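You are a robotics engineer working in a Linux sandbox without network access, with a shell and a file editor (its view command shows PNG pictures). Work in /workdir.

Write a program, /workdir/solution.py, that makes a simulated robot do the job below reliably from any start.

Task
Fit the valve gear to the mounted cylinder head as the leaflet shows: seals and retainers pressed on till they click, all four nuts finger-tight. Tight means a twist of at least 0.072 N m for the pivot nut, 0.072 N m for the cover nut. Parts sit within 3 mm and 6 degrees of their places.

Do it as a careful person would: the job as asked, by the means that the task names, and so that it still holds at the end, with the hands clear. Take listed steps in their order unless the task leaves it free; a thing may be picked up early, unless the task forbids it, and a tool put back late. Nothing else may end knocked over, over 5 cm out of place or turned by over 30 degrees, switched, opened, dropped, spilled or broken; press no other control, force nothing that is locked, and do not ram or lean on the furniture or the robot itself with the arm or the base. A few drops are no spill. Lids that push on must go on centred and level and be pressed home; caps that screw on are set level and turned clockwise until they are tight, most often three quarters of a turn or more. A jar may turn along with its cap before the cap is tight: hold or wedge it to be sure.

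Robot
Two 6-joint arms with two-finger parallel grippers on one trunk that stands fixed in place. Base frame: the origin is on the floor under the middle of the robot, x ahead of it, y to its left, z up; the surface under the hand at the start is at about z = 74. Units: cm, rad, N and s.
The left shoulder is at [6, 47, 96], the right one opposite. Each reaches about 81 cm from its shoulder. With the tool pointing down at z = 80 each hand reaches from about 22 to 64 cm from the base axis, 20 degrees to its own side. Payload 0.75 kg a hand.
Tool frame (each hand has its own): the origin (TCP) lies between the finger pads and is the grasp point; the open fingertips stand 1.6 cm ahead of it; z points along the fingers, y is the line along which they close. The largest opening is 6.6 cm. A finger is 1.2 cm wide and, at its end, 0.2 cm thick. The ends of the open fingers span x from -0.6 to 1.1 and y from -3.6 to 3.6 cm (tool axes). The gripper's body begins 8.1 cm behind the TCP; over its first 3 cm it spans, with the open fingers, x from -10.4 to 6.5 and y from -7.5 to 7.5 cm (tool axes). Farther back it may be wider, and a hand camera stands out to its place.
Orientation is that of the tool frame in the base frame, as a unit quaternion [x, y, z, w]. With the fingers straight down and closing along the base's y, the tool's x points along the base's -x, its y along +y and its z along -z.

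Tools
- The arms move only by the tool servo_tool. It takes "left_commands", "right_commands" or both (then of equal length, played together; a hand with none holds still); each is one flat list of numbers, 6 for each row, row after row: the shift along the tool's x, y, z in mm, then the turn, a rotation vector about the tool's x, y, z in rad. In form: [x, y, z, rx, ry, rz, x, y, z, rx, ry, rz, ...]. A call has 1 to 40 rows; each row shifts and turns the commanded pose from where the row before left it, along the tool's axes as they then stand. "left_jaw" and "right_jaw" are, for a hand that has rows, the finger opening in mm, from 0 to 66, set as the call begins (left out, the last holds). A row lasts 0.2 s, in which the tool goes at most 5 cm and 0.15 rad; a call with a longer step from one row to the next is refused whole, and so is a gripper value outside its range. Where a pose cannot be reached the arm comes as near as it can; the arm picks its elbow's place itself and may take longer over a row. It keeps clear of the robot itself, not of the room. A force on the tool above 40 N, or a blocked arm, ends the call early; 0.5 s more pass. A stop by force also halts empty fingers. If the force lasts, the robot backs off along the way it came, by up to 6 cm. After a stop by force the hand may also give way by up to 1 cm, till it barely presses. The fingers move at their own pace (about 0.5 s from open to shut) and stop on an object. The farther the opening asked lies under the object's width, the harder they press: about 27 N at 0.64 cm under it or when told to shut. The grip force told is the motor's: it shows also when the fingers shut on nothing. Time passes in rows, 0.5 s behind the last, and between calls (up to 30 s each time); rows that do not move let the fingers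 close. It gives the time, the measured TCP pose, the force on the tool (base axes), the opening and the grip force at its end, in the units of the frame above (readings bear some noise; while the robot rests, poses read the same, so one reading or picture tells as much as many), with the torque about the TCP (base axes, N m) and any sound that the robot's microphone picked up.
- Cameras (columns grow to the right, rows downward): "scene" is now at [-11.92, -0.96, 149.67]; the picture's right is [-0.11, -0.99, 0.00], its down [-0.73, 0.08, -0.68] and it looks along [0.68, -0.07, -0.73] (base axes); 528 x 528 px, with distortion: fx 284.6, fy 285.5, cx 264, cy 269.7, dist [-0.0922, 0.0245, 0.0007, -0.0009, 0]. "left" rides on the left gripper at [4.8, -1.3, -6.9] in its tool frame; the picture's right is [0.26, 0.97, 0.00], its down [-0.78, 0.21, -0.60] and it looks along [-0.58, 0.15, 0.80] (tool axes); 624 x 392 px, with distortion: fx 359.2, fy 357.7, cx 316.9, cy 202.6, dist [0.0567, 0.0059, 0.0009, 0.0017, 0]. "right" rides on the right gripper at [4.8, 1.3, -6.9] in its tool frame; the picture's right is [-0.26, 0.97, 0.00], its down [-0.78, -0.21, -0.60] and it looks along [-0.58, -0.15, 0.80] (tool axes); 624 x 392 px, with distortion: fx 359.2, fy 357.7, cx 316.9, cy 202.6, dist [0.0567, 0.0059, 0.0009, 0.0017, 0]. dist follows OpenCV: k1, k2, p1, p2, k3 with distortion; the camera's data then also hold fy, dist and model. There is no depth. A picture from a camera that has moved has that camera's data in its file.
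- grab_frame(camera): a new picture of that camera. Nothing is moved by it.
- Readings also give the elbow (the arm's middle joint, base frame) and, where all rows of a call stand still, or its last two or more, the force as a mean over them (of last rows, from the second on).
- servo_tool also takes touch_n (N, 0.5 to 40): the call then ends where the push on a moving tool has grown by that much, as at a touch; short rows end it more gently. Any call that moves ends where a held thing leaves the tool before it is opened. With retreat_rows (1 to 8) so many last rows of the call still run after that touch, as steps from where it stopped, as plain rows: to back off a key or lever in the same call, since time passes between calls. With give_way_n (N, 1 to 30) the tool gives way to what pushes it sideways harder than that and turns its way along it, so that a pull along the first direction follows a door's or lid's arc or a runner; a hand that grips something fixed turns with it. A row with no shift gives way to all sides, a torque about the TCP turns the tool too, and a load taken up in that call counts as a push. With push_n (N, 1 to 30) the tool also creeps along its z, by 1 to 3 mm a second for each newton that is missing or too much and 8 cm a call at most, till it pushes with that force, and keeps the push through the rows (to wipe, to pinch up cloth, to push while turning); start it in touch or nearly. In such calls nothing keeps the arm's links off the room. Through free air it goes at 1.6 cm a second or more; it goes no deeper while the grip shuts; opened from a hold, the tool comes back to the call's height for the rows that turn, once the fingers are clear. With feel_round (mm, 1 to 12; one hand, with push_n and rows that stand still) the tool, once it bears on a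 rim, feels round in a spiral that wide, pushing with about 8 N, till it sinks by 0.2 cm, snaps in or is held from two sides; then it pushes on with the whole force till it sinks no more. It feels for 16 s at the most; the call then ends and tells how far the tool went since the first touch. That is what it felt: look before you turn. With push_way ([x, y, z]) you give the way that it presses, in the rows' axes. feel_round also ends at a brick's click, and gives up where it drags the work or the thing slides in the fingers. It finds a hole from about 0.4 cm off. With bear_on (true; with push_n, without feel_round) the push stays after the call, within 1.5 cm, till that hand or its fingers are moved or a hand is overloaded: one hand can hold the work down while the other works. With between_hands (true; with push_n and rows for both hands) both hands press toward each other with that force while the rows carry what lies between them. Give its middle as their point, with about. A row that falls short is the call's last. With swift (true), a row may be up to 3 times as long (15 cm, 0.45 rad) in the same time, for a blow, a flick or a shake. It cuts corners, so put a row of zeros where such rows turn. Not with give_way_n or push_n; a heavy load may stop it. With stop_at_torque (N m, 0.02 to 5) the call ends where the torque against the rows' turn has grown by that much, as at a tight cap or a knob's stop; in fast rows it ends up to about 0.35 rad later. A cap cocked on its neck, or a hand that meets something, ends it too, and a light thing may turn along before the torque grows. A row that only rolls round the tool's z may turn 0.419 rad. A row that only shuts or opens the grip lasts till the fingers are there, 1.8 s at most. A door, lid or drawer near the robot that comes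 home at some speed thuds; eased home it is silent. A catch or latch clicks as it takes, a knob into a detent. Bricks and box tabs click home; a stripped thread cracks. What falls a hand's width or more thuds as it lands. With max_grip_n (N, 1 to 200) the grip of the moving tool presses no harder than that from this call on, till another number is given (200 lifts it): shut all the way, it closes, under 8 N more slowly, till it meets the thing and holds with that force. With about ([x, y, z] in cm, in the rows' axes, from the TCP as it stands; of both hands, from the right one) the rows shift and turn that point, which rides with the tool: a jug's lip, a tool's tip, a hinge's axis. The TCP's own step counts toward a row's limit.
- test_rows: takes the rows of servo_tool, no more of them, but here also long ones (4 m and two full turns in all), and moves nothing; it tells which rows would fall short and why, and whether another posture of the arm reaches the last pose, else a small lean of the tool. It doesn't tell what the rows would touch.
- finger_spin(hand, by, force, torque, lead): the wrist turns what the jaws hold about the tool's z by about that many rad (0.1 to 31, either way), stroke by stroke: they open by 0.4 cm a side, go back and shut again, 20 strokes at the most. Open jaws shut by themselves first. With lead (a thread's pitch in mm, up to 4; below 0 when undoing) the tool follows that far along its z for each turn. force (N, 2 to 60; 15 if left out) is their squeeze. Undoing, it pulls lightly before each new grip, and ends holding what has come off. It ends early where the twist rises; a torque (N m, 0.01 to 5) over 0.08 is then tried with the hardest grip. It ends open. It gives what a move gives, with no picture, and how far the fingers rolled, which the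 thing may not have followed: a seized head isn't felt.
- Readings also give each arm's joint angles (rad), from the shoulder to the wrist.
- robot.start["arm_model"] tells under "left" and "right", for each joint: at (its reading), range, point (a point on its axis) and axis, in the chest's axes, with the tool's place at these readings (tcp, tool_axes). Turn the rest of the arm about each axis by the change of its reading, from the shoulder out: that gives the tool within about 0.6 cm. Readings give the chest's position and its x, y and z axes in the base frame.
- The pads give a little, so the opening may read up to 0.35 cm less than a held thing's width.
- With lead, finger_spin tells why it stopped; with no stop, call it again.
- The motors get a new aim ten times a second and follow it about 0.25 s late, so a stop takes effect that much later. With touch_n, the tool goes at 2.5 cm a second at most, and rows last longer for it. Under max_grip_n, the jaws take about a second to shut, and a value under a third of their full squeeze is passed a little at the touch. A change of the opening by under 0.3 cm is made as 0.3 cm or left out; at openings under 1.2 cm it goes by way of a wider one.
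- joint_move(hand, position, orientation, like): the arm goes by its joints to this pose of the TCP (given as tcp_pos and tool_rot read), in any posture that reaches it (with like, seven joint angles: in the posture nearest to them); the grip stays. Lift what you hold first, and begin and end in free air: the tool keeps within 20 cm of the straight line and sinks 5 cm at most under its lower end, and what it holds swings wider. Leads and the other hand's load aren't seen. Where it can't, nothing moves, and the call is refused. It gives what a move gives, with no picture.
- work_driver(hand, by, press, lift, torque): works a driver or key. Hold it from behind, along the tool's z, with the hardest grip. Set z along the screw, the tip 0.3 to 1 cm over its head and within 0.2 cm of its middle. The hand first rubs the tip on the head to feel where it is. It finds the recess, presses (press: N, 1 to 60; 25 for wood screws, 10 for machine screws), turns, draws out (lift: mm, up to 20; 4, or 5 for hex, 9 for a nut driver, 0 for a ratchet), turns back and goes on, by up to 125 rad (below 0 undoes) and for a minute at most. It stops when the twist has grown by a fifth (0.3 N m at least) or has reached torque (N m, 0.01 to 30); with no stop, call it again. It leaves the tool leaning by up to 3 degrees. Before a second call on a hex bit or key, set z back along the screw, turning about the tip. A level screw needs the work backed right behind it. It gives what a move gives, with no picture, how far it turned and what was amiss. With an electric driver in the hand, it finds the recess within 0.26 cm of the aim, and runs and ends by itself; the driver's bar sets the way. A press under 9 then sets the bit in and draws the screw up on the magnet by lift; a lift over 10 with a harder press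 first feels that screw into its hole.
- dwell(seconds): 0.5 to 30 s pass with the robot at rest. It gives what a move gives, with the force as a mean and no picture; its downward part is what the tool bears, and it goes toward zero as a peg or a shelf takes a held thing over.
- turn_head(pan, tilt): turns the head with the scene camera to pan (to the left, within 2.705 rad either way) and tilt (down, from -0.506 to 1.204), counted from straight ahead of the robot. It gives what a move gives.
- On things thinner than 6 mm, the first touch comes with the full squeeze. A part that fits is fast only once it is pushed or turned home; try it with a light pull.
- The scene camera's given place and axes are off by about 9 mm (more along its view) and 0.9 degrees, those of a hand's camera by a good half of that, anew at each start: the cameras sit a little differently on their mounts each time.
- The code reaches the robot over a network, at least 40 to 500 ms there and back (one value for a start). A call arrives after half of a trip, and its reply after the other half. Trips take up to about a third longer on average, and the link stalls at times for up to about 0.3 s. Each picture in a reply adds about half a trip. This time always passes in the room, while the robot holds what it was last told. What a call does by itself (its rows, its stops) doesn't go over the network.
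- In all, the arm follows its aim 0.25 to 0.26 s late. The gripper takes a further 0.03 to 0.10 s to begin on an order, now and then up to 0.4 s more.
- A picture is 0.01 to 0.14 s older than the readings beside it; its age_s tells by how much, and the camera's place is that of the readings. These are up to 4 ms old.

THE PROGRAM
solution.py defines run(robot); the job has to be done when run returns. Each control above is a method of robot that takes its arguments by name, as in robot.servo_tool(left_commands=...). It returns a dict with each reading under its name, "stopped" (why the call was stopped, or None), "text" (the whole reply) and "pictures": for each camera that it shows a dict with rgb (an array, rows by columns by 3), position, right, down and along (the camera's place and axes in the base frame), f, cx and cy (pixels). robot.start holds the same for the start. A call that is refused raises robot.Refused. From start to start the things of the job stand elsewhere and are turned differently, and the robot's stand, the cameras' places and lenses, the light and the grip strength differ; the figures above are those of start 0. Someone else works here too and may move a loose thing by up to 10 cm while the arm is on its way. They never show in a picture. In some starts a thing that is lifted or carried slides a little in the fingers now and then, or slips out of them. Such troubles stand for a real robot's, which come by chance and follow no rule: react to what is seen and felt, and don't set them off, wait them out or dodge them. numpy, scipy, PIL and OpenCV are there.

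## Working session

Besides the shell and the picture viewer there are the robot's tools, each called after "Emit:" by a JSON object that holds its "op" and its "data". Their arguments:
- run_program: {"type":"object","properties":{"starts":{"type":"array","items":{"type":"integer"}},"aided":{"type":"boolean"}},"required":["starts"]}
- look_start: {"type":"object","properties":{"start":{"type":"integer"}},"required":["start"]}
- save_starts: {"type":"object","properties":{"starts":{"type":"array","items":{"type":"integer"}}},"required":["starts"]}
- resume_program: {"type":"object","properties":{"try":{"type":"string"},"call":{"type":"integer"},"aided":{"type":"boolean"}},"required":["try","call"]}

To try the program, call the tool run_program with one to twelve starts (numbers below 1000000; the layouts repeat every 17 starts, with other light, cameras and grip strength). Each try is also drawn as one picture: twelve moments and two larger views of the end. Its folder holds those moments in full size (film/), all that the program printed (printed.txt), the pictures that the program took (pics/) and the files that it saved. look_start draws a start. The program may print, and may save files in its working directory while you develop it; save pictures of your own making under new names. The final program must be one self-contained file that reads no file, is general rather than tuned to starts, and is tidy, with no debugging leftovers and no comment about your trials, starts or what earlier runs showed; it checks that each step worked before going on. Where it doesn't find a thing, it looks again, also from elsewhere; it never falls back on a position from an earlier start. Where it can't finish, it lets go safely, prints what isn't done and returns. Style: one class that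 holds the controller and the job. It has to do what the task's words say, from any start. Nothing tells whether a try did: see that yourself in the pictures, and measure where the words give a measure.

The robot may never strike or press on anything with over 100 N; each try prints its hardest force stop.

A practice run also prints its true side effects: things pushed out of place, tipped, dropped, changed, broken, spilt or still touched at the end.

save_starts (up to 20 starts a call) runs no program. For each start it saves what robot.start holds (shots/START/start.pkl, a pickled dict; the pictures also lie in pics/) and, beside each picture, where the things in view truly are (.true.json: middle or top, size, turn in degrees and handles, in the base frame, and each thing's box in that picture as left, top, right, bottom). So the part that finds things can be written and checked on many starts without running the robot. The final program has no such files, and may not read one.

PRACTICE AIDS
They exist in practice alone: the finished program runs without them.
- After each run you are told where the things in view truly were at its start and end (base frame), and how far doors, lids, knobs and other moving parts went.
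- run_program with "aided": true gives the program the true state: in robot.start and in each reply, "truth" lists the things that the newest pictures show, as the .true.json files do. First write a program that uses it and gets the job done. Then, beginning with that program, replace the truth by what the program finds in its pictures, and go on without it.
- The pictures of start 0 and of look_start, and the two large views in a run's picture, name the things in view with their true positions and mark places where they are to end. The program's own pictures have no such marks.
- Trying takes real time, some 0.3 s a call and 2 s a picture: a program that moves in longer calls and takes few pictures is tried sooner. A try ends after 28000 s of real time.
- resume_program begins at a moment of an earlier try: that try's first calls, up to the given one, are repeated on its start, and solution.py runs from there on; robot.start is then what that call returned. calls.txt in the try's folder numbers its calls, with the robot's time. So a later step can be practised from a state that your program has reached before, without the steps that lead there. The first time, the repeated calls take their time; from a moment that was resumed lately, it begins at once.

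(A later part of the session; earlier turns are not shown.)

```bash
cd /workdir; cat src/f_see.py src/j_job.py
```

```text
    # ------------------------------------------------------------------------- seeing

    def look(self, arm):
        """A hand's view; it also tells how a held thing lies in the fingers."""
        view = view_of(self.robot.grab_frame(camera=arm.name)["pictures"][arm.name])
        view.arm, view.q, view.opening = arm, arm.q.copy(), arm.opening
        view.held = [(fingers_form(round(arm.opening, 2)), inv(arm.mount))]
        view.pose, arm.view = self.tool(arm) @ arm.mount, view
        if arm.holds:
            view.shows_load = self.in_hand(view)
            view.held.append((arm.holds.thing.form, inv(arm.mount) @ arm.holds.place))
        return view

    def in_hand(self, view):
        """Finds how the held thing lies between the fingers; tells whether the picture shows it."""
        held, tool = view.arm.holds, self.tool(view.arm, view.q)
        found = self.find_held(view, tool, held)
        if found.score > 0.35:
            held.place, held.seen = inv(tool) @ found.pose, True
        return found.score > 0.35

    def find_held(self, view, tool, held, play=0.0):
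        """The best fit of a thing between a tool's fingers; play is the covariance of that tool's place in the view."""
        thing, scale, best = held.thing, min(held.thing.form.radius, 2), None
        thing.pose = tool @ held.place
        carry = carried_to(thing.pose[:3, 3], apply(tool, [0, 0, 1.4]))
        usual = (0.1, 1.5) if not (thing.name == "rod" and thing.base) else (0.03, 1.0) if held.seen else (0.1, 0.3)
        for shift, swing in (usual, (0.4, 6.0), (0.5, 15.0)):
            spread = np.r_[shift, 0.03, shift, np.array([0.5, swing, 0.5]) * DEG * scale]
            found = self.search(view, thing, carry @ spread_along(tool, spread) @ carry.T + play)
            if best is None or found.score > best.score + 0.08:
                best = found
            if best.score > (0.6 if swing < 2 else 0.5) and best.surprise < 3:
                break
        if thing.name == "gasket":
            return self.rolled(view, tool, thing, best.pose, play)
        return self.swung(view, tool, thing, best, play) if thing.name == "rod" else best

    def rolled(self, view, tool, gasket, place, play):
        """The gasket may also roll about the bar by which it is held: the fit that explains most edges."""
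        tip, normal, others = apply(tool, [0, 0, 1.5]), place[:3, 2], self.blockers(view, gasket)
        bar = unit(np.cross(tool[:3, 1], normal))
        axes, carry = np.c_[bar, np.cross(normal, bar), normal], carried_to(place[:3, 3], tip)
        cover = carry @ spread_along(axes, [0.15, 0.03, 0.1, 6 * DEG, 3 * DEG, 1 * DEG]) @ carry.T + play
        swings = [turn(axes @ [roll, pitch, 0] * DEG) for roll in range(-15, 16, 3) for pitch in (-3, 0, 3)]
        fits = [fit(view, gasket.form, place, cover, others, 6, pose(tip - swing @ tip, axes=swing) @ place, 6) for swing in swings]
        return max(fits, key=lambda f: (f.score - 0.5) * f.length - 0.3 * f.surprise ** 2)

    def swung(self, view, tool, rod, found, play):
        """A rod's foot may have swung aside while its top looks the same: the fit that explains clearly more edges."""
        top, others = apply(found.pose, 10.75 * UP), self.blockers(view, rod)
        carry = carried_to(found.pose[:3, 3], top)
        cover = carry @ spread_along(tool, [0.15, 0.03, 0.15, 0.7 * DEG, 10 * DEG, 0.7 * DEG]) @ carry.T + play
        swings = [turn(tool[:3, 1] * angle * DEG) for angle in np.arange(-24, 24.1, 1.5)]
        fits = [fit(view, rod.form, found.pose, cover, others, 5, pose(top - swing @ top, axes=swing) @ found.pose, 6)
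                for swing in swings]
        return max([found, *fits], key=lambda f: (f.score - 0.45) * f.length + 3 * (f is found))

    @staticmethod
    def weight_of(view, info, place):
        """What a fit tells of how a part stands to the head, whose own distance the view leaves in doubt."""
        ray = np.r_[unit(place[:3, 3] - view.pose[:3, 3]), 0, 0, 0]
        noise = np.diag(np.repeat([0.03, 0.3 * DEG], 3) ** 2) + np.outer(ray, ray) * 0.2 ** 2
        return info - info @ np.linalg.solve(info + np.linalg.inv(noise), info)

    def watch(self, arm):
        """The other hand's view of this one at work, with the camera's pose in the head's frame; None if it fails."""
        view, tool = self.look(self.partner(arm)), self.tool(arm)
        view.held += [(fingers_form(round(arm.opening, 1), True), inv(view.pose) @ tool),
                      (arm.holds.thing.form, inv(view.pose) @ tool @ arm.holds.place)]
        found = self.sight(view, self.head, 0.45)
        if found:
            view.eye, view.held = inv(found.pose) @ view.pose, view.held[:2]
        return found and view

    def cross_check(self, own, other):
        """Joins what both hands' cameras show of a held part; tells whether the other one's view helped."""
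        held, tool, spread = own.arm.holds, self.tool(own.arm), np.repeat([0.3, 2 * DEG], 3)
        other.pose, own.held = held.frame @ other.eye, own.held[:1]
        second = self.find_held(other, tool, held, np.diag(spread ** 2 / 5))
        if second.score < 0.5 or second.length < 20:
            return False
        first = fit(own, held.thing.form, second.pose, spread, self.blockers(own, held.thing), 5)
        rows = [(self.weight_of(view, found.info, second.pose), step_between(second.pose, found.measured))
                for view, found in ((own, first), (other, second)) if found.score > 0.45]
        step = np.linalg.solve(np.diag(spread ** -2.0) + sum(w for w, _ in rows), sum(w @ miss for w, miss in rows))
        self.note("    crossed", first.score, second.score, second.length, step_between(tool @ held.place, nudged(second.pose, step)) * np.repeat([10, 1 / DEG], 3))
        held.place = inv(tool) @ nudged(second.pose, step)
        return True

    def find_mount(self, arm, views):
        """Finds the camera's place on the hand from the fingertips' outlines; tells whether they fit."""
        cover = spread_along(arm.mount, [0.7, 0.7, 1.2, *[0.6 * DEG] * 3])
        across, along = np.linspace(-2.4, 2.4, 7), np.linspace(-2.8, 2.8, 15)
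        places = [pose(arm.mount[:3, :3] @ shift) for shift in itertools.product(across, across, along)]
        shown = [(Record(**{**vars(view), "pose": arm.mount, "held": []}), fingers_form(round(view.opening, 2)))
                 for view in views]
        starts = [fit(view, form, np.eye(4), cover, start=start).pose
                  for view, form in shown[-3:] for start in sweep(view, form, places, 22, keep=8)]
        fits = max(([fit(view, form, np.eye(4), cover, reach=5, start=start) for view, form in shown] for start in starts),
                   key=lambda row: sum(f.score for f in row))
        self.note("fingers", np.array([f.score for f in fits]), np.array([f.pose[2, 3] for f in fits]))
        if np.mean([f.score for f in fits]) < (0.6 if len(views) < 6 else 0.53):
            return False
        info = np.linalg.inv(cover) + sum(f.info for f in fits)
        step = np.linalg.solve(info, sum(f.info @ step_between(np.eye(4), f.measured) for f in fits))
        arm.mount = inv(nudged(np.eye(4), step)) @ arm.mount
        for view in views:
            view.held = [(view.held[0][0], inv(arm.mount))]
            view.pose = self.tool(arm, view.q) @ arm.mount
        return True

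    def new_thing(self, name, place, doubt=2.0, sure=1.0):
        """A thing that stands on the table about here."""
        toppled = lean_of(place) > 1
        height, tilt = (0.4, 0.08) if name == "gasket" else (0.03, 0.015) if toppled else (0.01, 0.001)
        turned = 1e-3 if PERIOD[name] == 0 and abs(place[2, 2]) > 0.99 else 0.15
        spread = np.array([doubt, doubt, height, tilt, tilt, turned])
        return Record(name=name, form=self.forms[name], pose=place, rest=place, spread=spread, slots=None, seat=None,
                      base=None, sure=sure)

    def forget(self, thing):
        """Strikes a thing, and what rests on it, from the list."""
        if thing:
            self.things = [other for other in self.things if other is not thing and other.base is not thing]
            if thing.seat:
                thing.seat.part = None

    def lose(self, thing, dropped):
        """Notes that a thing has to be found anew, and whether it may have toppled."""
        self.forget(thing)
        self.lost_at, self.barren = middle_of(thing), []
        if dropped:
            self.dropped.add(thing.name)

    def sight_noise(self, view, thing):
        """What the arm's play and a picture's blur add to a sighting, as a covariance."""
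        eye, point = view.pose[:3, 3], thing.pose[:3, 3]
        rates = carried_to(point, self.tool(view.arm, view.q)[:3, 3]) * np.repeat([0.035, 0.1 * DEG], 3)
        ray, pixel = point - eye, norm(point - eye) / (view.f * thing.form.radius)
        depth = np.r_[ray * 0.5 * pixel, 0, 0, 0]
        return rates @ rates.T + np.outer(depth, depth) + np.diag(np.repeat([0, pixel], 3) ** 2)

    def doubt_of(self, view, thing):
        """The covariance of the pose at which this view should show the thing."""
        rates = self.error_rates(view.arm, view.q, thing.pose[:3, 3])
        if thing.slots is None:
            cover = rates @ self.belief[np.ix_(view.arm.slots, view.arm.slots)] @ rates.T + np.diag(thing.spread ** 2)
        else:
            slots, rates = np.r_[view.arm.slots, thing.slots], np.c_[rates, -np.eye(6)]
            cover = rates @ self.belief[np.ix_(slots, slots)] @ rates.T
        return 2 * (cover + self.sight_noise(view, thing))

    def blockers(self, view, thing):
        """The things that may stand between the camera and this one."""
        eye, middle = view.pose[:3, 3], middle_of(thing)
        out = []
        for other in self.things:
            to = middle_of(other) - eye
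            along = np.clip(to @ unit(middle - eye), 0, norm(middle - eye))
            if other is not thing and norm(to - unit(middle - eye) * along) < other.form.radius + thing.form.radius:
                out.append((other.form, other.pose))
        return out

    def search(self, view, thing, cover):
        """The best fit of a thing's shape within its doubt."""
        ray = middle_of(thing) - view.pose[:3, 3]
        flat, size = np.eye(3) - np.outer(unit(ray), unit(ray)), thing.form.radius * view.f / norm(ray)
        across = math.sqrt(np.linalg.eigvalsh(flat @ cover[:3, :3] @ flat)[-1]) * view.f / norm(ray)
        depth = math.sqrt(unit(ray) @ cover[:3, :3] @ unit(ray))
        others, starts = self.blockers(view, thing), [thing.pose]
        if across > 4:
            shares = (0, -0.8, 0.8, -1.6, 1.6) if depth / norm(ray) * size > 2.5 else (0,)
            places = [shifted(thing.pose, unit(ray) * depth * share) for share in shares]
            starts = sweep(view, thing.form, places, min(2.5 * across + 4, 110), others)
        fits = [fit(view, thing.form, thing.pose, cover, others, min(8.0, 3 + 2 * across), start) for start in starts]
        return max(fits, key=lambda f: f.score * min(f.length, 12) / 12 - 0.004 * f.surprise ** 2)

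    def sight(self, view, thing, least):
        """Looks for a thing where it is believed to be; a sighting corrects it and the arm's errors."""
        view.pose = self.tool(view.arm, view.q) @ view.arm.mount
        if thing.name == "stand":
            thing.form = stand_form([rod.offset[1, 3] for rod in self.things if rod.base is thing])
        cover = self.doubt_of(view, thing)
        found = self.search(view, thing, cover)
        if found.score < 0.85 * usual_score(thing.name, thing.pose) and found.length >= 8:
            wider = self.search(view, thing, cover + np.diag(np.repeat([0.1, 0], 3)))
            found = wider if wider.score > found.score + 0.1 else found
        if found.score < least or found.length < 8 or found.surprise > 5:
            return None
        self.record(view, thing, found)
        return found

    def pose_in(self, view, thing):
        """The pose of the head or the stand as this very view shows it."""
        found = self.sight(view, thing, 0.3)
        return found.pose if found else thing.pose

    def record(self, view, thing, found):
        spin = np.r_[0, 0, 0, thing.pose[:3, 2]] * (PERIOD[thing.name] == 0)
        noise = self.sight_noise(view, thing) + np.outer(spin, spin) + np.eye(6) * 1e-9
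        weight = found.info - found.info @ np.linalg.solve(found.info + np.linalg.inv(noise), found.info)
        if thing.slots is None:
            thing.pose = thing.rest = nudged(thing.rest, step_between(thing.rest, found.pose) * [1, 1, 0, 0, 0, 1])
            thing.spread = np.r_[5, 5, thing.spread[2:]]
        relative = inv(view.pose) @ found.pose
        self.sightings.append(Record(arm=view.arm, q=view.q, thing=thing, weight=weight,
                                     relative=inv(view.pose) @ found.measured))
        self.calibrate()
        view.pose = self.tool(view.arm, view.q) @ view.arm.mount
        found.pose = view.pose @ relative

    def calibrate(self):
        """Solves for the arms' errors and the things' poses that explain all sightings best."""
        things = list({id(s.thing): s.thing for s in self.sightings}.values())
        for k, thing in enumerate(things):
            thing.slots = np.arange(6) + 36 + 6 * k
        stiffness = 1 / np.concatenate([ERROR_SPREAD, ERROR_SPREAD] + [thing.spread for thing in things]) ** 2
        for _ in range(6):
            info = np.diag(stiffness)
            pull = -stiffness * np.concatenate([arm.error for arm in self.arms]
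                                               + [step_between(thing.rest, thing.pose) for thing in things])
            for s in self.sightings:
                seen = self.tool(s.arm, s.q) @ s.arm.mount @ s.relative
                miss = step_between(s.thing.pose, seen)
                slots, rates = np.r_[s.arm.slots, s.thing.slots], np.c_[self.error_rates(s.arm, s.q, seen[:3, 3]), -np.eye(6)]
                s.misfit = math.sqrt(max(miss @ s.weight @ miss, 0))
                weighted = rates.T @ s.weight * min(1, 4 / (s.misfit + 1e-9))
                info[np.ix_(slots, slots)] += weighted @ rates
                pull[slots] -= weighted @ miss
            self.belief = np.linalg.inv(info)
            step = self.belief @ pull
            for arm in self.arms:
                arm.error = arm.error + step[arm.slots]
            for thing in things:
                thing.pose = nudged(thing.pose, step[thing.slots])
            if step @ info @ step < 1:
                break
        for thing in self.things:
            if thing.base:
                thing.pose = thing.base.pose @ thing.offset

    # -------------------------------------------------------------------------- the work

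    def carry(self, thing, spot, plan):
        self.show_plan(plan, thing)
        self.tried = (plan.arm.name, plan.hold.kind)
        self.pick(thing, plan)
        if plan.end is None:
            self.put_aside(plan.arm)
        elif not plan.final:
            self.set_down(plan.arm, plan.end)
        elif "nut" in spot.name:
            self.start_nut(plan.arm, spot, plan.end)
        else:
            self.put_on(plan.arm, spot, plan.end)

    def free_up(self, thing, spot):
        """Pushes a part over the bench till a hand can take it; tells whether there was a way to."""
        name, pushes = thing.name, 0
        while pushes < 8 and not self.within_reach(thing, spot, thing.pose):
            push = self.plan_shove(thing, spot)
            if push is None:
                break
            self.note("SHOVE", name, thing.pose[:2, 3], push.shift, push.arm.name, "rod" if push.load else "fingers", 180 - lean_of(push.grip) / DEG, push.grip[2, 0] > 0)
            self.shove(thing, push)
            thing, pushes = min(self.loose(name), key=lambda other: norm(middle_of(other) - middle_of(thing))), pushes + 1
        for arm in self.arms:
            if arm.holds:
                self.put_aside(arm)
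        return pushes > 0

    def look_ahead(self):
        """While a rod is still free to push with, brings the small parts for the later steps within reach."""
        self.tried = "look ahead"
        for name in ("rocker", "pivot nut", "cover nut") * (self.shunned[self.tried] < 3):
            for thing in self.loose(name):
                if thing in self.things:
                    self.free_up(thing, [spot for spot in self.seats if spot.name == name][-1])

    def fetch(self, spot):
        """Takes a part from the bench a step on toward its seat."""
        self.seek(spot.name)
        if spot.name == "rod":
            self.look_ahead()
        things = sorted(self.loose(spot.name), key=lambda thing: -thing.sure)[:self.needed()[spot.name]]
        for thing in sorted(things, key=lambda thing: -thing.pose[1, 3] * spot.place[1, 3]):
            plan = self.plan_carry(thing, spot)
            if plan:
                return self.carry(thing, spot, plan)
        if not any(self.free_up(thing, spot) for thing in things):
            raise Trouble(f"no hand can take the {spot.name}")

    def check(self, spot):
        """Inspects the part on a seat, and does what is still needed to get it home."""
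        found = self.inspect(spot)
        if found.sure < SEEN:
            self.lose(spot.part, True)
            self.look_for_lost()
            if found.sure < 0.35 or not self.wanted()[spot.name]:
                raise Trouble(f"the {spot.name} is not on its seat")
        self.leave_on(spot, found.offset)
        if self.is_seated(spot, found.offset) and spot.efforts >= ("nut" in spot.name) + 2 * (spot.name in PRESSED):
            spot.done = True
        elif "nut" in spot.name:
            self.tighten(spot)
        elif spot.name in PRESSED:
            self.press(spot)
        else:
            spot.part.base, spot.part.spread = None, np.array([0.3, 0.3, 0.3, 0.06, 0.06, spot.part.spread[5]])
            plan = self.plan_carry(spot.part, spot)
            if plan is None:
                raise Trouble(f"the {spot.name} is caught where no hand can take it")
            self.carry(spot.part, spot, plan)

    def recover(self, spot):
        """After a setback, frees the hands: what is still held goes back on the bench."""
        for arm in (arm for arm in self.arms if not arm.parked):
            held = arm.holds
            self.call("dwell", seconds=1.0)
            if held:
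                offset = inv(self.head.pose) @ self.tool(arm) @ held.place
                over_seat = norm((offset - spot.place)[:2, 3]) < 1.2
                if arm.opening > 0.4 * held.hold.width:
                    rise = (spot.entry + 1.3 if over_seat else 3.4) - offset[2, 3]
                    self.slide(arm, shifted(self.tool(arm), max(rise, 0.1) * UP), speed=0.5, free=False)
                    self.put_aside(arm)
                    continue
                arm.holds, held.thing.pose = None, self.head.pose @ offset
                self.lose(held.thing, True)
                if over_seat:
                    self.leave_on(spot, pose(spot.place[:3, 3], yaw_of(offset)))
            elif arm.squeeze > 3 and arm.opening > 0.2:
                self.grip(arm, arm.opening + 0.9)
            if self.clearance(self.tool(arm), arm.opening) < 1.5 or self.tool(arm)[2, 3] < TABLE + 5:
                self.back_off(arm)

    def install(self, spot):
        """Gets a part home on its seat, meeting whatever goes wrong on the way."""
        self.shunned.clear()
        upset = False
        for _ in range(24):
            try:
                self.tried = None
                (self.recover if upset else self.check if spot.part else self.fetch)(spot)
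                upset = False
            except SETBACKS as trouble:
                print(f"{trouble}; trying again")
                self.note("TROUBLE", trouble)
                self.shunned[self.tried] += 1
                upset = True
            if spot.done and not upset:
                return
        raise Trouble(f"the {spot.name} could not be fitted")

    def work(self):
        self.get_ready()
        try:
            self.survey()
        except SETBACKS as trouble:
            print(f"{trouble}; going on with what has been found")
        for spot in self.seats:
            self.install(spot)

    def withdraw(self):
        """Leaves what is still held on the bench, takes the hands away and tells what is not done."""
        undone = [spot for spot in self.seats if not spot.done]
        for _ in range(3):
            try:
                if undone and self.head:
                    self.recover(undone[0])
                for arm in self.arms:
                    self.park(arm)
                break
            except SETBACKS as trouble:
                print(trouble)
        for arm in self.arms:
            if arm.holds:
                self.let_go(arm)
        print("not done: " + ", ".join(spot.name for spot in undone) if undone else "the valve gear is fitted")


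def run(robot):
    job = ValveGearJob(robot)
    try:
        job.work()
    except SETBACKS as trouble:
        print(trouble)
    job.withdraw()
```

```bash
cd /workdir; cat dev/devjob.py; cat src/c_parts.py
```

```text
import sys,time,os; sys.path.insert(0,'/workdir/dev')
from common import *
load(globals(),['a_geom.py','b_view.py','c_parts.py','d_arm.py'])
exec(compile(''.join(open('/workdir/src/'+f).read() for f in sorted(os.listdir('/workdir/src')) if f[0]>='e' and f.endswith('.py')),'job','exec'))
NAME={'stem seal':'seal','valve spring':'spring','spring retainer':'retainer','guide plate':'plate','push rod':'rod','rocker arm':'rocker','pivot nut':'pivot nut','cork gasket':'gasket','rocker cover':'cover','cover nut':'cover nut'}
def from_truth(t):
    n=NAME[t['name']]; yaw=(t['yaw']+90)*DEG; c=np.array(t['centre']); z=t['foot_top_z'][0]
    if n=='plate': c=c-level(yaw)*1.11
    if n=='gasket': z=c[2]-.1
    if n in('pivot nut','cover nut'): yaw=t['yaw']*DEG
    return n,pose([c[0],c[1],z],yaw)
class Loader(pickle.Unpickler):
    def find_class(s,m,n): return Record if n in('SimpleNamespace','Record') else super().find_class(m,n)
import types; sys.modules['rec']=types.ModuleType('rec'); sys.modules['rec'].Record=Record; Record.__module__='rec'
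class Counting:
    def __init__(s,robot,job): s.r=robot; s.j=job; s.start=robot.start; s.Refused=getattr(robot,'Refused',KeyError)
    def __getattr__(s,name):
        def f(**kw):
            s.j.ncall+=1; r=getattr(s.r,name)(**kw); s.j.truth=r.get('truth') or s.j.truth; s.last=r
            extra=[l for l in r['text'].split('\n') if not l.startswith(('left_','right_','chest','head pan','clock','right joints','left joints','stops so far'))]
            if extra and name!='grab_frame': s.j.note('  !!',name,str(extra)[:170])
            return r
        return f
class Dev(ValveGearJob):
    npic=0; ncall=0; truth=(); head0=None; PICS=True
    def __init__(s,robot):
        super().__init__(robot); s.robot=Counting(robot,s); s.truth=robot.start.get('truth',())
    def note(s,*a):
        if a[0]=='TROUBLE' and not isinstance(a[1],Trouble): import traceback; a+=('BUG',traceback.format_exc()[-600:])
        print('%.0f #%d'%(s.reply['clock'],s.ncall),*[np.round(x,2) if isinstance(x,(float,np.ndarray)) else x for x in a],flush=True,file=open('log.txt','a'))
    def state(s,arm,tag):
        h=arm.holds; d=step_between(h.seated,inv(h.frame)@s.tool(arm)@h.place); s.note('   ',tag,'mm',(d[:2]*10).round(1),'z',s.height(arm),'deg',np.degrees(d[3:]).round(1),'F',arm.force.round(0),'w',arm.opening,*([s.true_near(h.thing.name,s.tool(arm)@h.place)] if tag in('past','pulled') or h.thing.name=='gasket' else []))
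    def swung(s,view,tool,g,found,play):
        f=super().swung(view,tool,g,found,play); d=step_between(g.pose,f.pose); s.mark(view,g,f); s.note('    swung score %.2f len %d'%(f.score,f.length),(d[:3]*10).round(1),np.degrees(d[3:]).round(1)); return f
    def rolled(s,view,tool,g,place,play):
        f=super().rolled(view,tool,g,place,play); d=step_between(g.pose,f.pose); s.mark(view,g,f); s.note('    rolled score %.2f len %d'%(f.score,f.length),(d[:3]*10).round(1),np.degrees(d[3:]).round(1)); return f
    def stroked(s,stroke,widths,width,doubtful,z,trim,arm):
        if doubtful or max(widths)>width+.03 or min(widths)<width-.3 or stroke%6==0: s.note('   stroke',stroke,np.array(widths),z,trim,arm.force)
    def tag(s,v):
        if not hasattr(v,'id'): s.npic+=1; v.id=s.npic; v.marks=[]; v.label=''; s.dump(v)
    def in_hand(s,v): s.tag(v); return super().in_hand(v)
    def look(s,arm):
        v=super().look(arm); r=s.robot.last; s.tag(v)
        if s.head0 is None and s.head: s.head0=np.array([*(np.round((s.head.pose[:2,3]-[0,2])/5)*5+[0,2]),74])
        d=dict(picture=dict(r['pictures'][arm.name]),hand=arm.name,q=v.q,opening=v.opening,pose=v.pose,mount=arm.mount,truth=r.get('truth'),holds=arm.holds and (arm.holds.thing.name,arm.holds.place),things=[(t.name,t.pose) for t in s.things],bench=arm.bench)
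        pickle.dump(d,open('v%03d.pkl'%v.id,'wb'))
        return v
    def dump(s,v): cv2.imwrite('v%03d.jpg'%v.id,draw(v,v.marks,1.5,label='%d %s'%(v.id,v.label),gamma=.8),[1,85])
    def mark(s,view,thing,f):
        if hasattr(view,'id'): view.marks.append(outline(view,thing.form,f.pose,s.blockers(view,thing)).pixels); view.label+=' %s %.2f'%(thing.name,f.score); s.dump(view)
    def search(s,view,thing,cover,*a,**k):
        f=super().search(view,thing,cover,*a,**k); d=step_between(thing.pose,f.pose); s.mark(view,thing,f)
        if hasattr(view,'id'): s.note('  v%d'%view.id,thing.name,'score %.2f len %d sur %.1f'%(f.score,f.length,f.surprise),'mm',(d[:3]*10).round(1),'deg',np.degrees(d[3:]).round(1))
        return f
    def true_near(s,name,place):
        c=[t for t in s.truth if NAME.get(t['name'])==name]
        if not c: return 'TRUE -'
        t=min(c,key=lambda t:norm(t['centre'][:2]-place[:2,3])); p=from_truth(t)[1]
        return 'TRUE %s yaw %d tilt %d'%((p[:3,3]-s.head0).round(2),np.degrees(yaw_of(p)),t['tilt'])
    def inspected(s,view,spot,head,fits,f):
        s.mark(view,spot.part,f); seat=max([g for g in fits if s.is_seated(spot,g.offset)],key=lambda g:g.sure,default=None); rest=max([g for g in fits if not s.is_seated(spot,g.offset)],key=lambda g:g.sure,default=None)
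        s.note('INSPECT v%d'%view.id,spot.name,'score %.2f sure %.2f len %d'%(f.score,f.sure,f.length),'seat %.2f other %.2f'%(seat.sure if seat else 0,rest.sure if rest else 0),f.offset[:3,3],'yaw %.0f tilt %.0f'%(np.degrees(yaw_of(f.offset)),np.degrees(lean_of(f.offset))),s.is_seated(spot,f.offset),s.true_near(spot.name,s.head.pose@spot.place))
    def show_plan(s,p,thing):
        over=p.hold.place[2,0]>0; hd=lambda P:round(np.degrees(bearing((P@p.hold.place)[:3,0]*(1 if over else -1))))
        s.note('PLAN',thing.name,thing.pose[:2,3],'%s t%d %s c%.1f at%s h%d>%d'%(p.arm.name,round(180-lean_of(p.hold.place)/DEG),'AB'[int(over)]+' skew'*(p.hold.span>p.hold.width),p.cost,apply(p.hold.place,[0,0,1.6])[:2].round(1),hd(p.start),0 if p.end is None else hd(p.end)),'' if p.final else 'RIGHT' if p.end is None else 'STAGE %s'%p.end[:2,3])
    def install(s,spot):
        if spot.done: return
        s.save('%02d'%[id(x) for x in s.seats].index(id(spot))); super().install(spot); s.note('DONE',spot.name,s.true_near(spot.name,s.head.pose@spot.place))
    def glide(s,arm,path,speed=4.0,free=True,push=None,pause=0,**o):
        q0,a0,t0,lag=arm.q.copy(),arm.aim.copy(),s.reply['clock'],arm.lag.copy(); r=super().glide(arm,path,speed,free,push,pause,**o)
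        pickle.dump(dict(arm=arm.name,q0=q0,a0=a0,path=np.array(path),aim=arm.aim,q1=arm.q,way=arm.way,free=free and push is None,ok=r,t0=t0,t1=s.reply['clock'],lag=lag,synced=arm.synced,holds=arm.holds and arm.holds.thing.name,by=sys._getframe(2).f_code.co_name,links=vars(arm.links)),open('moves.pkl','ab')); return r
    def pick(s,thing,plan):
        super().pick(thing,plan); arm=plan.arm
        if thing.name in DROPS and DROPS[thing.name] and not has_toppled(thing):
            h,a=DROPS[thing.name].pop(0); T=s.tool(arm)
            if h>0 or a: s.slide(arm,nudged(T,np.r_[0,0,h,T[:3,1]*a*DEG]),free=False)
            s.note('TESTDROP',thing.name,h,a); s.grip(arm,arm.opening+.8); arm.holds=None; s.grip(arm,0,4); arm.holds=Record(thing=thing,hold=plan.hold,place=inv(plan.hold.place)); raise Trouble('test drop')
    def shove(s,thing,push):
        s.note('  before',s.true_near(thing.name,thing.pose)); super().shove(thing,push); s.note('  after',s.true_near(thing.name,thing.pose),'expected',(thing.pose-s.head.pose)[:2,3])
    def tighten(s,spot):
        s.watch=spot; s.nw=0
        try: super().tighten(spot)
        finally: s.watch=None
    def send(s,arm,aims,opening=None,**o):
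        r=super().send(arm,aims,opening,**o)
        if WATCH and getattr(s,'watch',None):
            s.nw+=1; T=inv(s.head.pose)@s.tool(arm); tip=apply(T,[0,0,1.6])
            s.note('      w','rows',len(aims),'tip',(tip-[*s.watch.place[:2,3],0]).round(2),'lean',round(180-lean_of(T)/DEG,1),'yaw',round(bearing(T[:3,0])/DEG),'F',arm.force.round(0),'w',arm.opening,arm.squeeze,s.true_near(s.watch.name,s.head.pose@s.watch.place))
            if s.nw<WATCH: s.look(arm); s.note('       pic',s.npic)
        return r
    def recover(s,spot):
        s.ntr=getattr(s,'ntr',0)+1; s.save('t%02d'%s.ntr)
        if s.ntr>LIMIT: raise SystemError('too many troubles')
        super().recover(spot)
    def save(s,tag):
        keep=[a.view for a in s.arms]
        for a in s.arms: a.view=Record(**{k:vars(a.view)[k] for k in('f','centre','size','valid')})
        d={k:v for k,v in vars(s).items() if k not in('robot','reply','clouds')}
        pickle.dump(d,open('ck_%s.pkl'%tag,'wb')); s.note('CHECKPOINT',tag,'call',s.ncall)
        for a,v in zip(s.arms,keep): a.view=v
    @classmethod
    def resume(c,robot,path):
        s=c.__new__(c); vars(s).update(Loader(open(glob.glob(path)[0],'rb')).load()); s.robot=Counting(robot,s); s.reply=robot.start; s.ntr=0
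        s.forms=part_forms(); s.clouds={n:cloud_of(f) for n,f in s.forms.items()}
        for t in s.things+[a.holds.thing for a in s.arms if a.holds]:
            if t.name!='stand': t.form=s.forms[t.name]
        vars(s).setdefault('dropped',set()); vars(s).setdefault('barren',[])
        for x,y in zip(s.seats,assembly(s.head)): x.base=s.head; x.sway=y.sway
        return s
LIMIT=14; WATCH=0; TASK=None; DROPS={}
def main(robot,resume=None,upto=17):
    import traceback
    J=Dev.resume(robot,'/workdir/runs/'+resume) if resume else Dev(robot)
    try:
        if not resume: J.get_ready(); J.survey(); J.note('THINGS',[(t.name,round(t.sure,2)) for t in J.things])
        elif '/ck_t' in resume: J.recover(next(x for x in J.seats if not x.done))
        if TASK: J.save('S'); TASK(J)
        for spot in J.seats[:upto]: J.install(spot)
        if upto<17: [J.park(arm) for arm in J.arms]
        else: J.withdraw()
        J.note('FINISHED')
    except Exception: J.note('FAILED',traceback.format_exc()[-700:])
    J.note('cpu',time.process_time())

def guarded(J,f,spot,n=4):
    for _ in range(n):
        try: return f()
        except Trouble as t: J.note('TROUBLE',t); J.recover(spot)
def task_shove(J):
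    for name in dict.fromkeys(s.name for s in J.seats):
        spot=[s for s in J.seats if s.name==name][-1]
        if name in('rod','gasket'): continue
        def f():
            J.seek(name)
            for thing in J.loose(name):
                if thing in J.things and (name in('rocker','pivot nut','cover nut') or not J.plan_carry(thing,spot)): J.free_up(thing,spot)
        guarded(J,f,spot)

def lay(J,thing,angle):
    try: return lay_(J,thing,angle)
    finally: vars(J).pop("slant_in_hand",0); vars(J).pop("free_poses",0)
def lay_(J,thing,angle):
    """dev: leaves an upright part toppled by picking it and releasing it turned"""
    rows=[]
    stance=pose(axes=turn([angle*DEG,0,0])); fake=Record(**vars(thing)); name=thing.name
    keep=ValveGearJob.slant_in_hand
    def slant(t,grip):
        top=grip[:3,:3].T@stance[2,:3]
        if abs(angle)==90 and name!='rocker':
            c=unit(np.cross(grip[:3,1],UP)); top=max([grip[:3,:3].T@c,-grip[:3,:3].T@c],key=lambda v:-v[2])
        return math.acos(np.clip(-top[2],-1,1)),unit(np.cross(-UP,top))
    J.slant_in_hand=slant; P=globals()['pinches_of']
    if name=='rocker': globals()['pinches_of']=lambda n:P(n)[:1]
    plan=J.plan_righting(thing); globals()['pinches_of']=P
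    if plan:
        J.show_plan(plan,thing); J.pick(thing,plan); fp=J.free_poses; J.free_poses=lambda t:[]; J.put_aside(plan.arm); del J.free_poses
    del J.slant_in_hand
    return plan
def task_topple(J,todo):
    for name,angle in todo:
        spot=[s for s in J.seats if s.name==name][-1]
        def f():
            J.seek(name)
            things=sorted(J.loose(name),key=lambda t:t.pose[0,3])
            J.note('LAY',name,angle,any(lay(J,t,angle) for t in things))
        guarded(J,f,spot)
        for k in range(4):
            def g():
                J.seek(name); J.note('  truth',[(t['centre'],t['tilt'],t['yaw']) for t in J.truth if NAME.get(t['name'])==name],'belief',[(middle_of(t).round(1),round(lean_of(t.pose)/DEG),round(t.sure,2)) for t in J.loose(name)])
                down=[t for t in J.loose(name) if has_toppled(t)]
                if not down: return True
                plan=J.plan_carry(down[0],spot)
                if not plan: J.note('NO PLAN'); return True
                J.carry(down[0],spot,plan)
            if guarded(J,g,spot): break

def task_drop(J,names):
    rng=np.random.default_rng(int(J.head.pose[0,3]*1000))
    for name in names:
        spot=[s for s in J.seats if s.name==name][-1]
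        def f():
            J.seek(name)
            rows=[(c,w,t) for t in J.loose(name) if not has_toppled(t) or name=='rod' for c,w in J.takers(t,J.ways_for(t),1)]
            if not rows: return J.note('CANNOT TAKE',name)
            c,w,thing=min(rows,key=lambda r:r[0]); arm=w.arm; J.pick(thing,Record(arm=arm,hold=w.hold,start=w.take[1]))
            places=J.free_places(thing,6)
            for k in range(600):
                place=places[k//100%len(places)]; h=rng.uniform(2,5)
                axes=tool_axes(rng.uniform(-3,3),0,0)@turn(level(rng.uniform(0,6.3))*rng.uniform(45,80)*DEG)
                part=apply(pose(axes=axes)@arm.holds.place,thing.form.corners); tool=pose(place+[*-part.mean(0)[:2],h-part[:,2].min()],axes=axes)
                if J.strain(arm,tool)<2 and J.clearance(tool,6,thing)>1: break
            J.travel(arm,tool); J.note('DROP',name,h); thing.pose=tool@arm.holds.place; arm.holds=None; J.grip(arm,6.6); J.call('dwell',seconds=2); J.lose(thing,True); J.back_off(arm,4)
        guarded(J,f,spot)
        for k in range(5):
            def g():
                J.seek(name); J.note('  belief',[(middle_of(t).round(1).tolist(),round(lean_of(t.pose)/DEG),round(t.sure,2)) for t in J.loose(name)])
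                down=[t for t in J.loose(name) if has_toppled(t)]
                if not down: return True
                plan=J.plan_carry(down[0],spot)
                if not plan: J.note('NO PLAN'); return not J.free_up(down[0],spot)
                if plan.final: plan.end=None
                J.carry(down[0],spot,plan)
            if guarded(J,g,spot): break
def task_peck(J,n=8):
    spot=J.seats[13]; thing=J.loose('gasket')[0]; plan=J.plan_carry(thing,spot); J.show_plan(plan,thing); J.pick(thing,plan); arm=plan.arm
    J.bring_over(arm,spot,plan.end)
    for k in range(n):
        J.note('PECK',k,J.pass_gate(arm,spot,16.0),'roll',np.degrees(turn_vector(arm.holds.place@arm.holds.hold.place)))
        if k<n-1: J.slide(arm,J.goal(arm,17),speed=.5,free=False); J.take_aim(arm)
    J.put_on(arm,spot,plan.end) if 0 else None
    J.slide(arm,J.goal(arm,17.3),speed=.5,free=False); J.put_on(arm,spot,plan.end)


# ------------------------------------------------------------ the hand, the head, the parts

def box(x0, x1, half, z0, z1, y=0.0, edges="lhs"):
    return prism(rounded(x0, x1, half) + [0, y], z0, z1, edges=edges)


def slab(first, second, edges="lhs"):
    """A bar along x between two cross sections, each (x, half width, bottom, top)."""
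    return solid(*([(x, w, z0), (x, -w, z0), (x, -w, z1), (x, w, z1)] for x, w, z0, z1 in (first, second)), edges=edges)


@functools.lru_cache(maxsize=200)
def fingers_form(opening, whole=False):
    """What a hand's camera sees of the fingers at an opening, in the tool's frame; whole, all of the hand."""
    sections = [(1.6, -0.56, 0.56, 0.0, 0.16), (-2.6, -0.58, 1.43, 0.4, 2.0), (-4.3, -1.1, 2.5, 0.45, 3.0),
                (-8.1, -1.5, 2.5, 0.45, 3.2)]
    if whole:
        sections[1:] = [(0.8, -0.63, 0.7, 0.05, 0.45), (-4.0, -2.22, 1.8, 0.45, 2.4), (-4.6, -2.4, 2.5, 0.45, 3.0),
                        (-8.1, -2.8, 2.5, 0.45, 3.2)]
    solids = []
    for side in (1, -1):
        rings = [[(x, side * (opening / 2 + y), z) for x, y in ((x0, y0), (x1, y0), (x1, y1), (x0, y1))]
                 for z, x0, x1, y0, y1 in sections]
        solids += [solid(rings[k], rings[k + 1], edges="" if k else "ls") for k in range(len(rings) - 1)]
    if whole:
        solids += [box(-2.9, 2.6, 7.6, -11.1, -8.1), box(2.6, 6.5, 2.4, -9.3, -6.5), box(-10.4, -1.8, 3.5, -14.5, -10.2),
                   box(-2.8, 2.8, 2.9, -22, -11.1)]
    return shape(solids, 0.12)


@functools.lru_cache(maxsize=10)
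def hand_cloud(opening):
    return cloud_of(fingers_form(opening, True), 1.5)


def trunk_gap(tool, opening):
    """How far a hand keeps from the robot's own trunk."""
    x, _, z = apply(tool, hand_cloud(min(math.ceil(opening), 6.6))).T
    return np.maximum(x - TRUNK[0], z - TRUNK[1]).min()


def balls_round(tool, elbow, wrist):
    """The middles and radii of balls that enclose a hand and its forearm."""
    hand = np.array([[0, 0, -1.5, 4.2], [0, 4, -7.5, 5], [0, -4, -7.5, 5], [4.5, 0, -8, 3.5], [-6, 0, -12.3, 6], [0, 0, -15, 4.5]])
    return np.vstack([np.c_[apply(tool, hand[:, :3]), hand[:, 3]], np.c_[np.linspace(wrist, elbow, 5), np.full(5, 6.0)]])


def head_form():
    """The cylinder head; x points to its back, and its origin lies on the table under the cover studs."""
    wall = rounded(-5.01, 5.01, 5.11, 2.02, 3)
    solids = [box(-6.05, 6.85, 7.45, 0, 0.95), prism(rounded(-5.61, 5.83, 6.11, 2.43, 3), 0.95, 7.27, edges="h"),
              prism(wall, 7.7, 8.3, [post(0.42, 7.7, 8.3, 2.8, y, edges="h") for y in (2.2, -2.2)], edges="l"),
              prism(wall, 8.3, 9.3, [rounded(-4.39, 4.39, 4.49, 1.46, 3)], edges="hs"), post(0.84, 8.3, 9.3, 2.4)]
    for side in (1, -1):
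        solids += [post(0.9, 7.7, 9.3, 0, 5.7 * side), post(0.8, 8.3, 8.6, -2.3, 2.2 * side),
                   post(0.85, 8.3, 9.3, 0.4, 2.2 * side), post(0.52, 9.3, 12.14, 0.4, 2.2 * side),
                   post(0.32, 8.6, 11.06, -2.3, 2.2 * side), post(0.36, 9.3, 15.0, 0, 5.7 * side, edges="ls")]
        for x, y, radius, low, high, top in ((0, 5.7, 0.39, 15.0, 16.0, 0.31), (0.4, 2.2, 0.38, 12.14, 14.0, 0.3),
                                             (-2.3, 2.2, 0.26, 11.06, 12.3, 0.18)):
            solids += [post(radius, low, high - 0.1, x, y * side, edges="s"),
                       post(radius, high - 0.1, high, x, y * side, top, edges="hs")]
        solids += [prism(circle(0.55, x, 6.5 * side, 6), 0.95, 1.33) for x in (-5.07, 5.92)]
    return shape(solids, 0.2)


def stand_form(rods=()):
    """The wooden stand, with push rods in the holes at these y."""
    block = prism(rounded(-1.6, 1.6, 4.0), 0, 3.4, [circle(0.36, 0, y) for y in (2, -2)])
    return shape([block] + [post(0.3, 3.4, 11.15, 0, y) for y in rods], 0.2)


def part_forms():
    """Each part stands on its origin, turned as it goes on the head."""
    holes = [circle(radius, x, y) for y in (2.2, -2.2) for radius, x in ((0.586, 0), (0.352, 2.4))]
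    rim, pipe = rounded(-5.0, 5.0, 5.1, 2.0, 3), circle(0.4, 0, 6.28, 12)
    return {
        "seal": shape([post(0.645, 0, 0.9, bore=0.345)]),
        "spring": shape([post(1.125, 0, 3.0, bore=0.85)]),
        "retainer": shape([post(1.18, 0.45, 0.9, bore=0.3), post(0.8, 0, 0.45, bore=0.3)]),
        "plate": shape([prism(rounded(-1.05, 3.27, 3.3, 0.8), 0, 0.2, holes, "hs"), box(0.44, 2.77, 0.67, 0.2, 1.55)], 0.12),
        "rod": shape([post(0.3, 0.15, 10.75)], 0.2),
        "rocker": shape([post(0.85, 0, 0.89, bore=0.52), post(0.715, 0.28, 0.745, 2.4),
                         slab((-0.5, 0.67, 0.25, 0.86), (-3.21, 0.4, 0.26, 0.735), "hs"),
                         slab((0.5, 0.66, 0.25, 0.86), (2.4, 0.6, 0.38, 0.78), "s"),
                         post(0.715, 0.745, 1.0, 2.4, top=0.46, edges="hs"), post(0.7, 0, 0.28, 2.4, bore=0.42, edges="ls")], 0.1),
        "pivot nut": shape([prism(circle(0.81, sides=6), 0, 1.2, [circle(0.405)])], 0.1),
        "gasket": shape([prism(rim, 0, 0.2, [rounded(-4.315, 4.315, 4.42, 1.37, 3)])]
                        + [post(0.89, 0, 0.2, 0, y, bore=0.455) for y in (5.7, -5.7)], 0.2),
        "cover": shape([prism(rim, 0, 5.17), prism(rim, 5.17, 5.59, edges="hs", top=rounded(-4.54, 4.54, 4.63, 1.55, 3)),
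                        box(-2.87, 2.87, 0.89, 5.59, 7.0),
                        solid(np.c_[np.full(12, 2.87), pipe], np.c_[np.full(12, 4.3), pipe], edges="hs")]
                       + [post(0.9, 0, 5.5, 0, y, bore=0.42) for y in (5.7, -5.7)], 0.2),
        "cover nut": shape([prism(circle(0.755, sides=6), 0.12, 1.0, [circle(0.405)]), post(0.9, 0, 0.12, bore=0.405)], 0.1),
        "stand": stand_form(),
        "rack": stand_form((2, -2)),
        "sticks": shape([box(x - 0.4, x + 0.4, 5.92, 0, 0.8) for x in (-2.68, 2.68)], 0.2),
        "leaflet": shape([prism(rounded(-9.65, -9.4, 21), 0, 26.5, top=rounded(5.0, 5.25, 21))], 1.0),
        "head": head_form()}


def cloud_of(form, gap=0.3):
    """Points all over a shape's sides and tops, for keeping the hand clear of it."""
    points = []
    for body in form.solids:
        step = gap * (5 if body.radius > 20 else 1.6 if body.radius > 6 else 1)
        points += [row[:3] for row in edge_samples(body, gap, "lh")]
        after_low, after_high, lid = np.roll(body.low, -1, 0), np.roll(body.high, -1, 0), body.high.mean(0)
        for a, b, c, d in zip(body.low, after_low, body.high, after_high):
            across = np.linspace(0, 1, int(norm(b - a) / step) + 1, endpoint=False)[:, None]
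            low, high = a + (b - a) * across, c + (d - c) * across
            side = [low + (high - low) * share for share in np.linspace(0, 1, int(norm(c - a) / step) + 2)]
            top = [high + (lid - high) * share for share in np.linspace(0, 1, int(norm(lid - c) / step) + 2)]
            spots = np.vstack(side + top)
            for hole in body.holes:
                spots = spots[(spots @ hole.normals[:-2].T - hole.offsets[:-2]).max(1) > 0]
            points += list(spots)
    points = np.array(points)
    return points[np.unique(np.round(points / (0.6 * gap)), axis=0, return_index=True)[1]]


# The turn after which a thing looks the same; 0 for a round one.
PERIOD = {name: angle * DEG for angle, names in ((0, ("seal", "spring", "retainer", "rod")), (60, ("pivot nut", "cover nut")),
                                                 (180, ("gasket", "stand", "sticks")),
                                                 (360, ("plate", "rocker", "cover", "rack", "head", "leaflet")))
          for name in names}

# The turns about its x axis, in degrees, after which a part that has toppled comes to rest.
TOPPLED = {"seal": (90,), "spring": (90,), "retainer": (180, 90), "plate": (180, 153, -153), "rod": (90,),
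           "rocker": (90, -90, 180), "pivot nut": (90,), "cover nut": (180, 105)}
TWO_ENDED = ("seal", "spring", "rod", "pivot nut")


def stances_of(name, form, toppled):
    """The poses in which a thing can lie on the bench, with its middle over the origin."""
    stances = []
    for angle in (0,) * (name != "rod") + TOPPLED.get(name, ()) * toppled:
        axes = turn([angle * DEG, 0, 0])
        height = 0.5 * (name == "gasket") - (form.corners @ axes[2]).min()
        stances.append(pose([*-(axes @ form.centre)[:2], height], axes=axes))
    return stances


def middle_of(thing):
    return apply(thing.pose, thing.form.centre)


def has_toppled(thing):
    return not thing.seat and lean_of(thing.pose) > 1


def grips_of(name):
    """Where a part is taken: (x, y, height of the fingertips, heading of the hand, width, cost)."""
    both = (0, math.pi)
    if name == "plate":
        along = [(1.6, 0.7, 0, 0.0), (1.6, 0.7, math.pi, 0.0), (2.55, 0.9, 0, 0.3), (2.85, 1.2, 0, 1.0)]
        across = [(0.0, 0.7, 0.0), (0.55, 1.15, 1.0)]
        return ([(x, 0, z, way, 1.34, cost) for x, z, way, cost in along]
                + [(1.6, y * side, z, side * math.pi / 2, 2.33, cost) for y, z, cost in across for side in (1, -1)])
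    if name == "rocker":
        return [(0, 0, 0.22, way, 1.7, 0.0) for way in both]
    if name == "gasket":
        corners = [(side * 3.0 + 1.6 * math.cos(a), -3.1 + 1.6 * math.sin(a), a + math.pi / 2)
                   for side, angles in ((1, (-15, -45, -75)), (-1, (-105, -135, -165))) for a in np.array(angles) * DEG]
        sides = [(x, -4.76, 0.0) for x in (-2.3, 2.3)] + [(-4.66, y, math.pi / 2) for y in (-2.3, 0, 2.3)]
        return [(x, y, -0.1, heading + way, 0.67, cost) for spots, cost in ((sides, 0.0), (corners, 0.4))
                for x, y, heading in spots for way in both]
    if name == "cover":
        return [(x, 0, 6.1, way, 2.2, 0.3 * abs(x)) for x in (-1.8, 0, 1.8) for way in both]
    height, width = {"seal": (0.25, 1.3), "spring": (1.9, 2.3), "retainer": (0.28, 2.4), "rod": (9.0, 0.6),
                     "pivot nut": (0.35, 1.4), "cover nut": (0.42, 1.3)}[name]
    return [(0, 0, height, 30 * DEG, width, 0.0)]


def pinches_of(name):
    """Where a toppled part can be pinched: (point, the line along which the fingers close, width)."""
    if name == "rocker":
        return [([0, 0, 0.45], level(math.pi / 2), 1.7), ([0, 0, 0.45], UP, 0.9)]
    if name == "plate":
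        return [([1.11, 0, 0.1], level(0), 4.3)]
    height, width = {"seal": (0.45, 1.3), "spring": (1.5, 2.3), "retainer": (0.68, 2.4), "pivot nut": (0.6, 1.6),
                     "cover nut": (0.45, 1.65)}[name]
    return [([0, 0, height], level(angle * DEG), width) for angle in range(0, 180, 20)]


def hand_pose(spot, heading, tilt, over):
    """The tool's pose with its fingertips at the spot."""
    axes = tool_axes(heading, tilt, over)
    return pose(np.array(spot, float) - 1.6 * axes[:, 2], axes=axes)


def pressing_pose(spot, head, axes, z):
    """The tool's pose with its fingertips' lowest corners on a part that stands at this height over its seat."""
    corner = np.array([np.clip(-4 * axes[2, 0], -0.5, 0.5), 0, 1.6])
    return pose(apply(head, [*spot.place[:2, 3], z + PRESSED[spot.name][0]]) - axes @ corner, axes=axes)


def stroke_pose(spot, head, z, heading, tilt, over):
    """The tool's pose for turning a nut that stands at z: low on its flats, yet clear of what lies under them."""
    floor = spot.place[2, 3] if spot.name == "pivot nut" else z
    middle = apply(head, [*spot.place[:2, 3], max(z + 0.2, floor + 0.42 + 0.35 * math.sin(tilt))])
    return hand_pose(middle + 0.4 * math.sin(tilt) * level(heading), heading, tilt, over)


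def seat(name, base, x, y, z, gates, leave, sway=0.0):
    """A part's place on a base, the heights at which it meets a stud's tip, a step or a hole, and where to let go.

    Where the camera cannot line the part up well, the hand sways by so much on the way down.
    """
    return Record(name=name, base=base, place=pose([x, y, z]), gates=gates, entry=gates[0], leave=leave, sway=sway,
                  period=0 if "nut" in name else PERIOD[name], part=None, efforts=0, done=False)


def assembly(head):
    """The leaflet's seats in their order."""
    pair, one = (2.2, -2.2), (0,)
    steps = [("seal", -2.3, pair, 8.9, [12.3], 11.7), ("spring", -2.3, pair, 8.4, [12.3], 8.9),
             ("retainer", -2.3, pair, 11.1, [12.3], 11.7), ("plate", 0.4, one, 9.3, [14.0, 12.14], 9.6),
             ("rod", 2.8, pair, 1.5, [9.5, 8.4], 2.0), ("rocker", 0.4, pair, 12.14, [14.0], 12.3),
             ("pivot nut", 0.4, pair, 13.05, [14.0], 13.8), ("gasket", 0, one, 9.3, [16.0], 9.6),
             ("cover", 0, one, 9.5, [16.0], 9.7), ("cover nut", 0, (5.7, -5.7), 15.1, [16.0], 15.8)]
    return [seat(name, head, x, y, *heights) for name, x, ys, *heights in steps for y in ys]


SQUEEZE = {"gasket": 6.0}
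WATCHED = ("rod", "gasket")  # these go on under the eyes of both hands
EARS = np.array([[0, 5.7, 0], [0, -5.7, 0]])
PITCH = 0.125

# The parts that click home: their height, and the opening at which both fingertips stand on them.
PRESSED = {"seal": (0.9, 0.92), "retainer": (0.9, 1.3)}

# Each tint's range of greenness, blueness and brightness against the bench.
TINTS = {"green": ((0.22, 9), (0.2, 9), (-9, 9)), "blue": ((-0.25, 0.2), (0.68, 9), (-9, 9)),
         "red": ((-9, -0.2), (-9, 9), (-9, 9)), "brass": ((0.075, 0.3), (-9, 0.5), (-0.9, 9)),
         "steel": ((-0.05, 0.07), (0.17, 0.7), (-0.9, 9)), "black": ((-0.12, 0.15), (-0.1, 0.7), (-9, -0.7)),
         "cork": ((-0.06, 0.1), (-0.6, -0.04), (0.1, 9)), "wood": ((-0.04, 0.09), (-0.15, 0.17), (0.1, 9)),
         "bench": ((-0.05, 0.05), (-0.17, 0.17), (-0.8, 0.35))}

# What can be found on the bench: its tint, the least share of it that has the tint, and how well its edges usually fit.
LOOKS = {"cover": ("red", 0.5, 0.68), "gasket": ("cork", 0.25, 0.88), "sticks": ("wood", 0.3, 0.8),
         "rack": ("wood", 0.25, 0.78), "plate": ("brass", 0.5, 0.87), "rocker": ("steel", 0.35, 0.69),
         "spring": ("blue", 0.4, 0.77), "retainer": ("steel", 0.7, 0.73), "cover nut": ("brass", 0.3, 0.77),
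         "pivot nut": ("black", 0.18, 0.86), "seal": ("green", 0.3, 0.79), "rod": ("steel", 0.4, 0.8)}
SURE, SEEN = 0.72, 0.67  # what a find needs on the bench, and on its seat
BIG = ("cover", "gasket", "sticks", "rack")
SMALL = [name for name in LOOKS if name not in BIG]

# The solids, with their tints, that tell which way round a thing lies.
MARKS = {"cover": [(3, "steel")], "rocker": [(4, "brass")], "gasket": [(1, "cork"), (2, "cork")]}


def usual_score(name, place):
    """How well a thing's edges usually fit; black or thin ones show fewer of them when they lie on their side."""
    dim = name in ("pivot nut", "rod") and lean_of(place) > 1
    return (LOOKS[name][2] if name in LOOKS else 0.68) * (0.82 if dim else 1)
```

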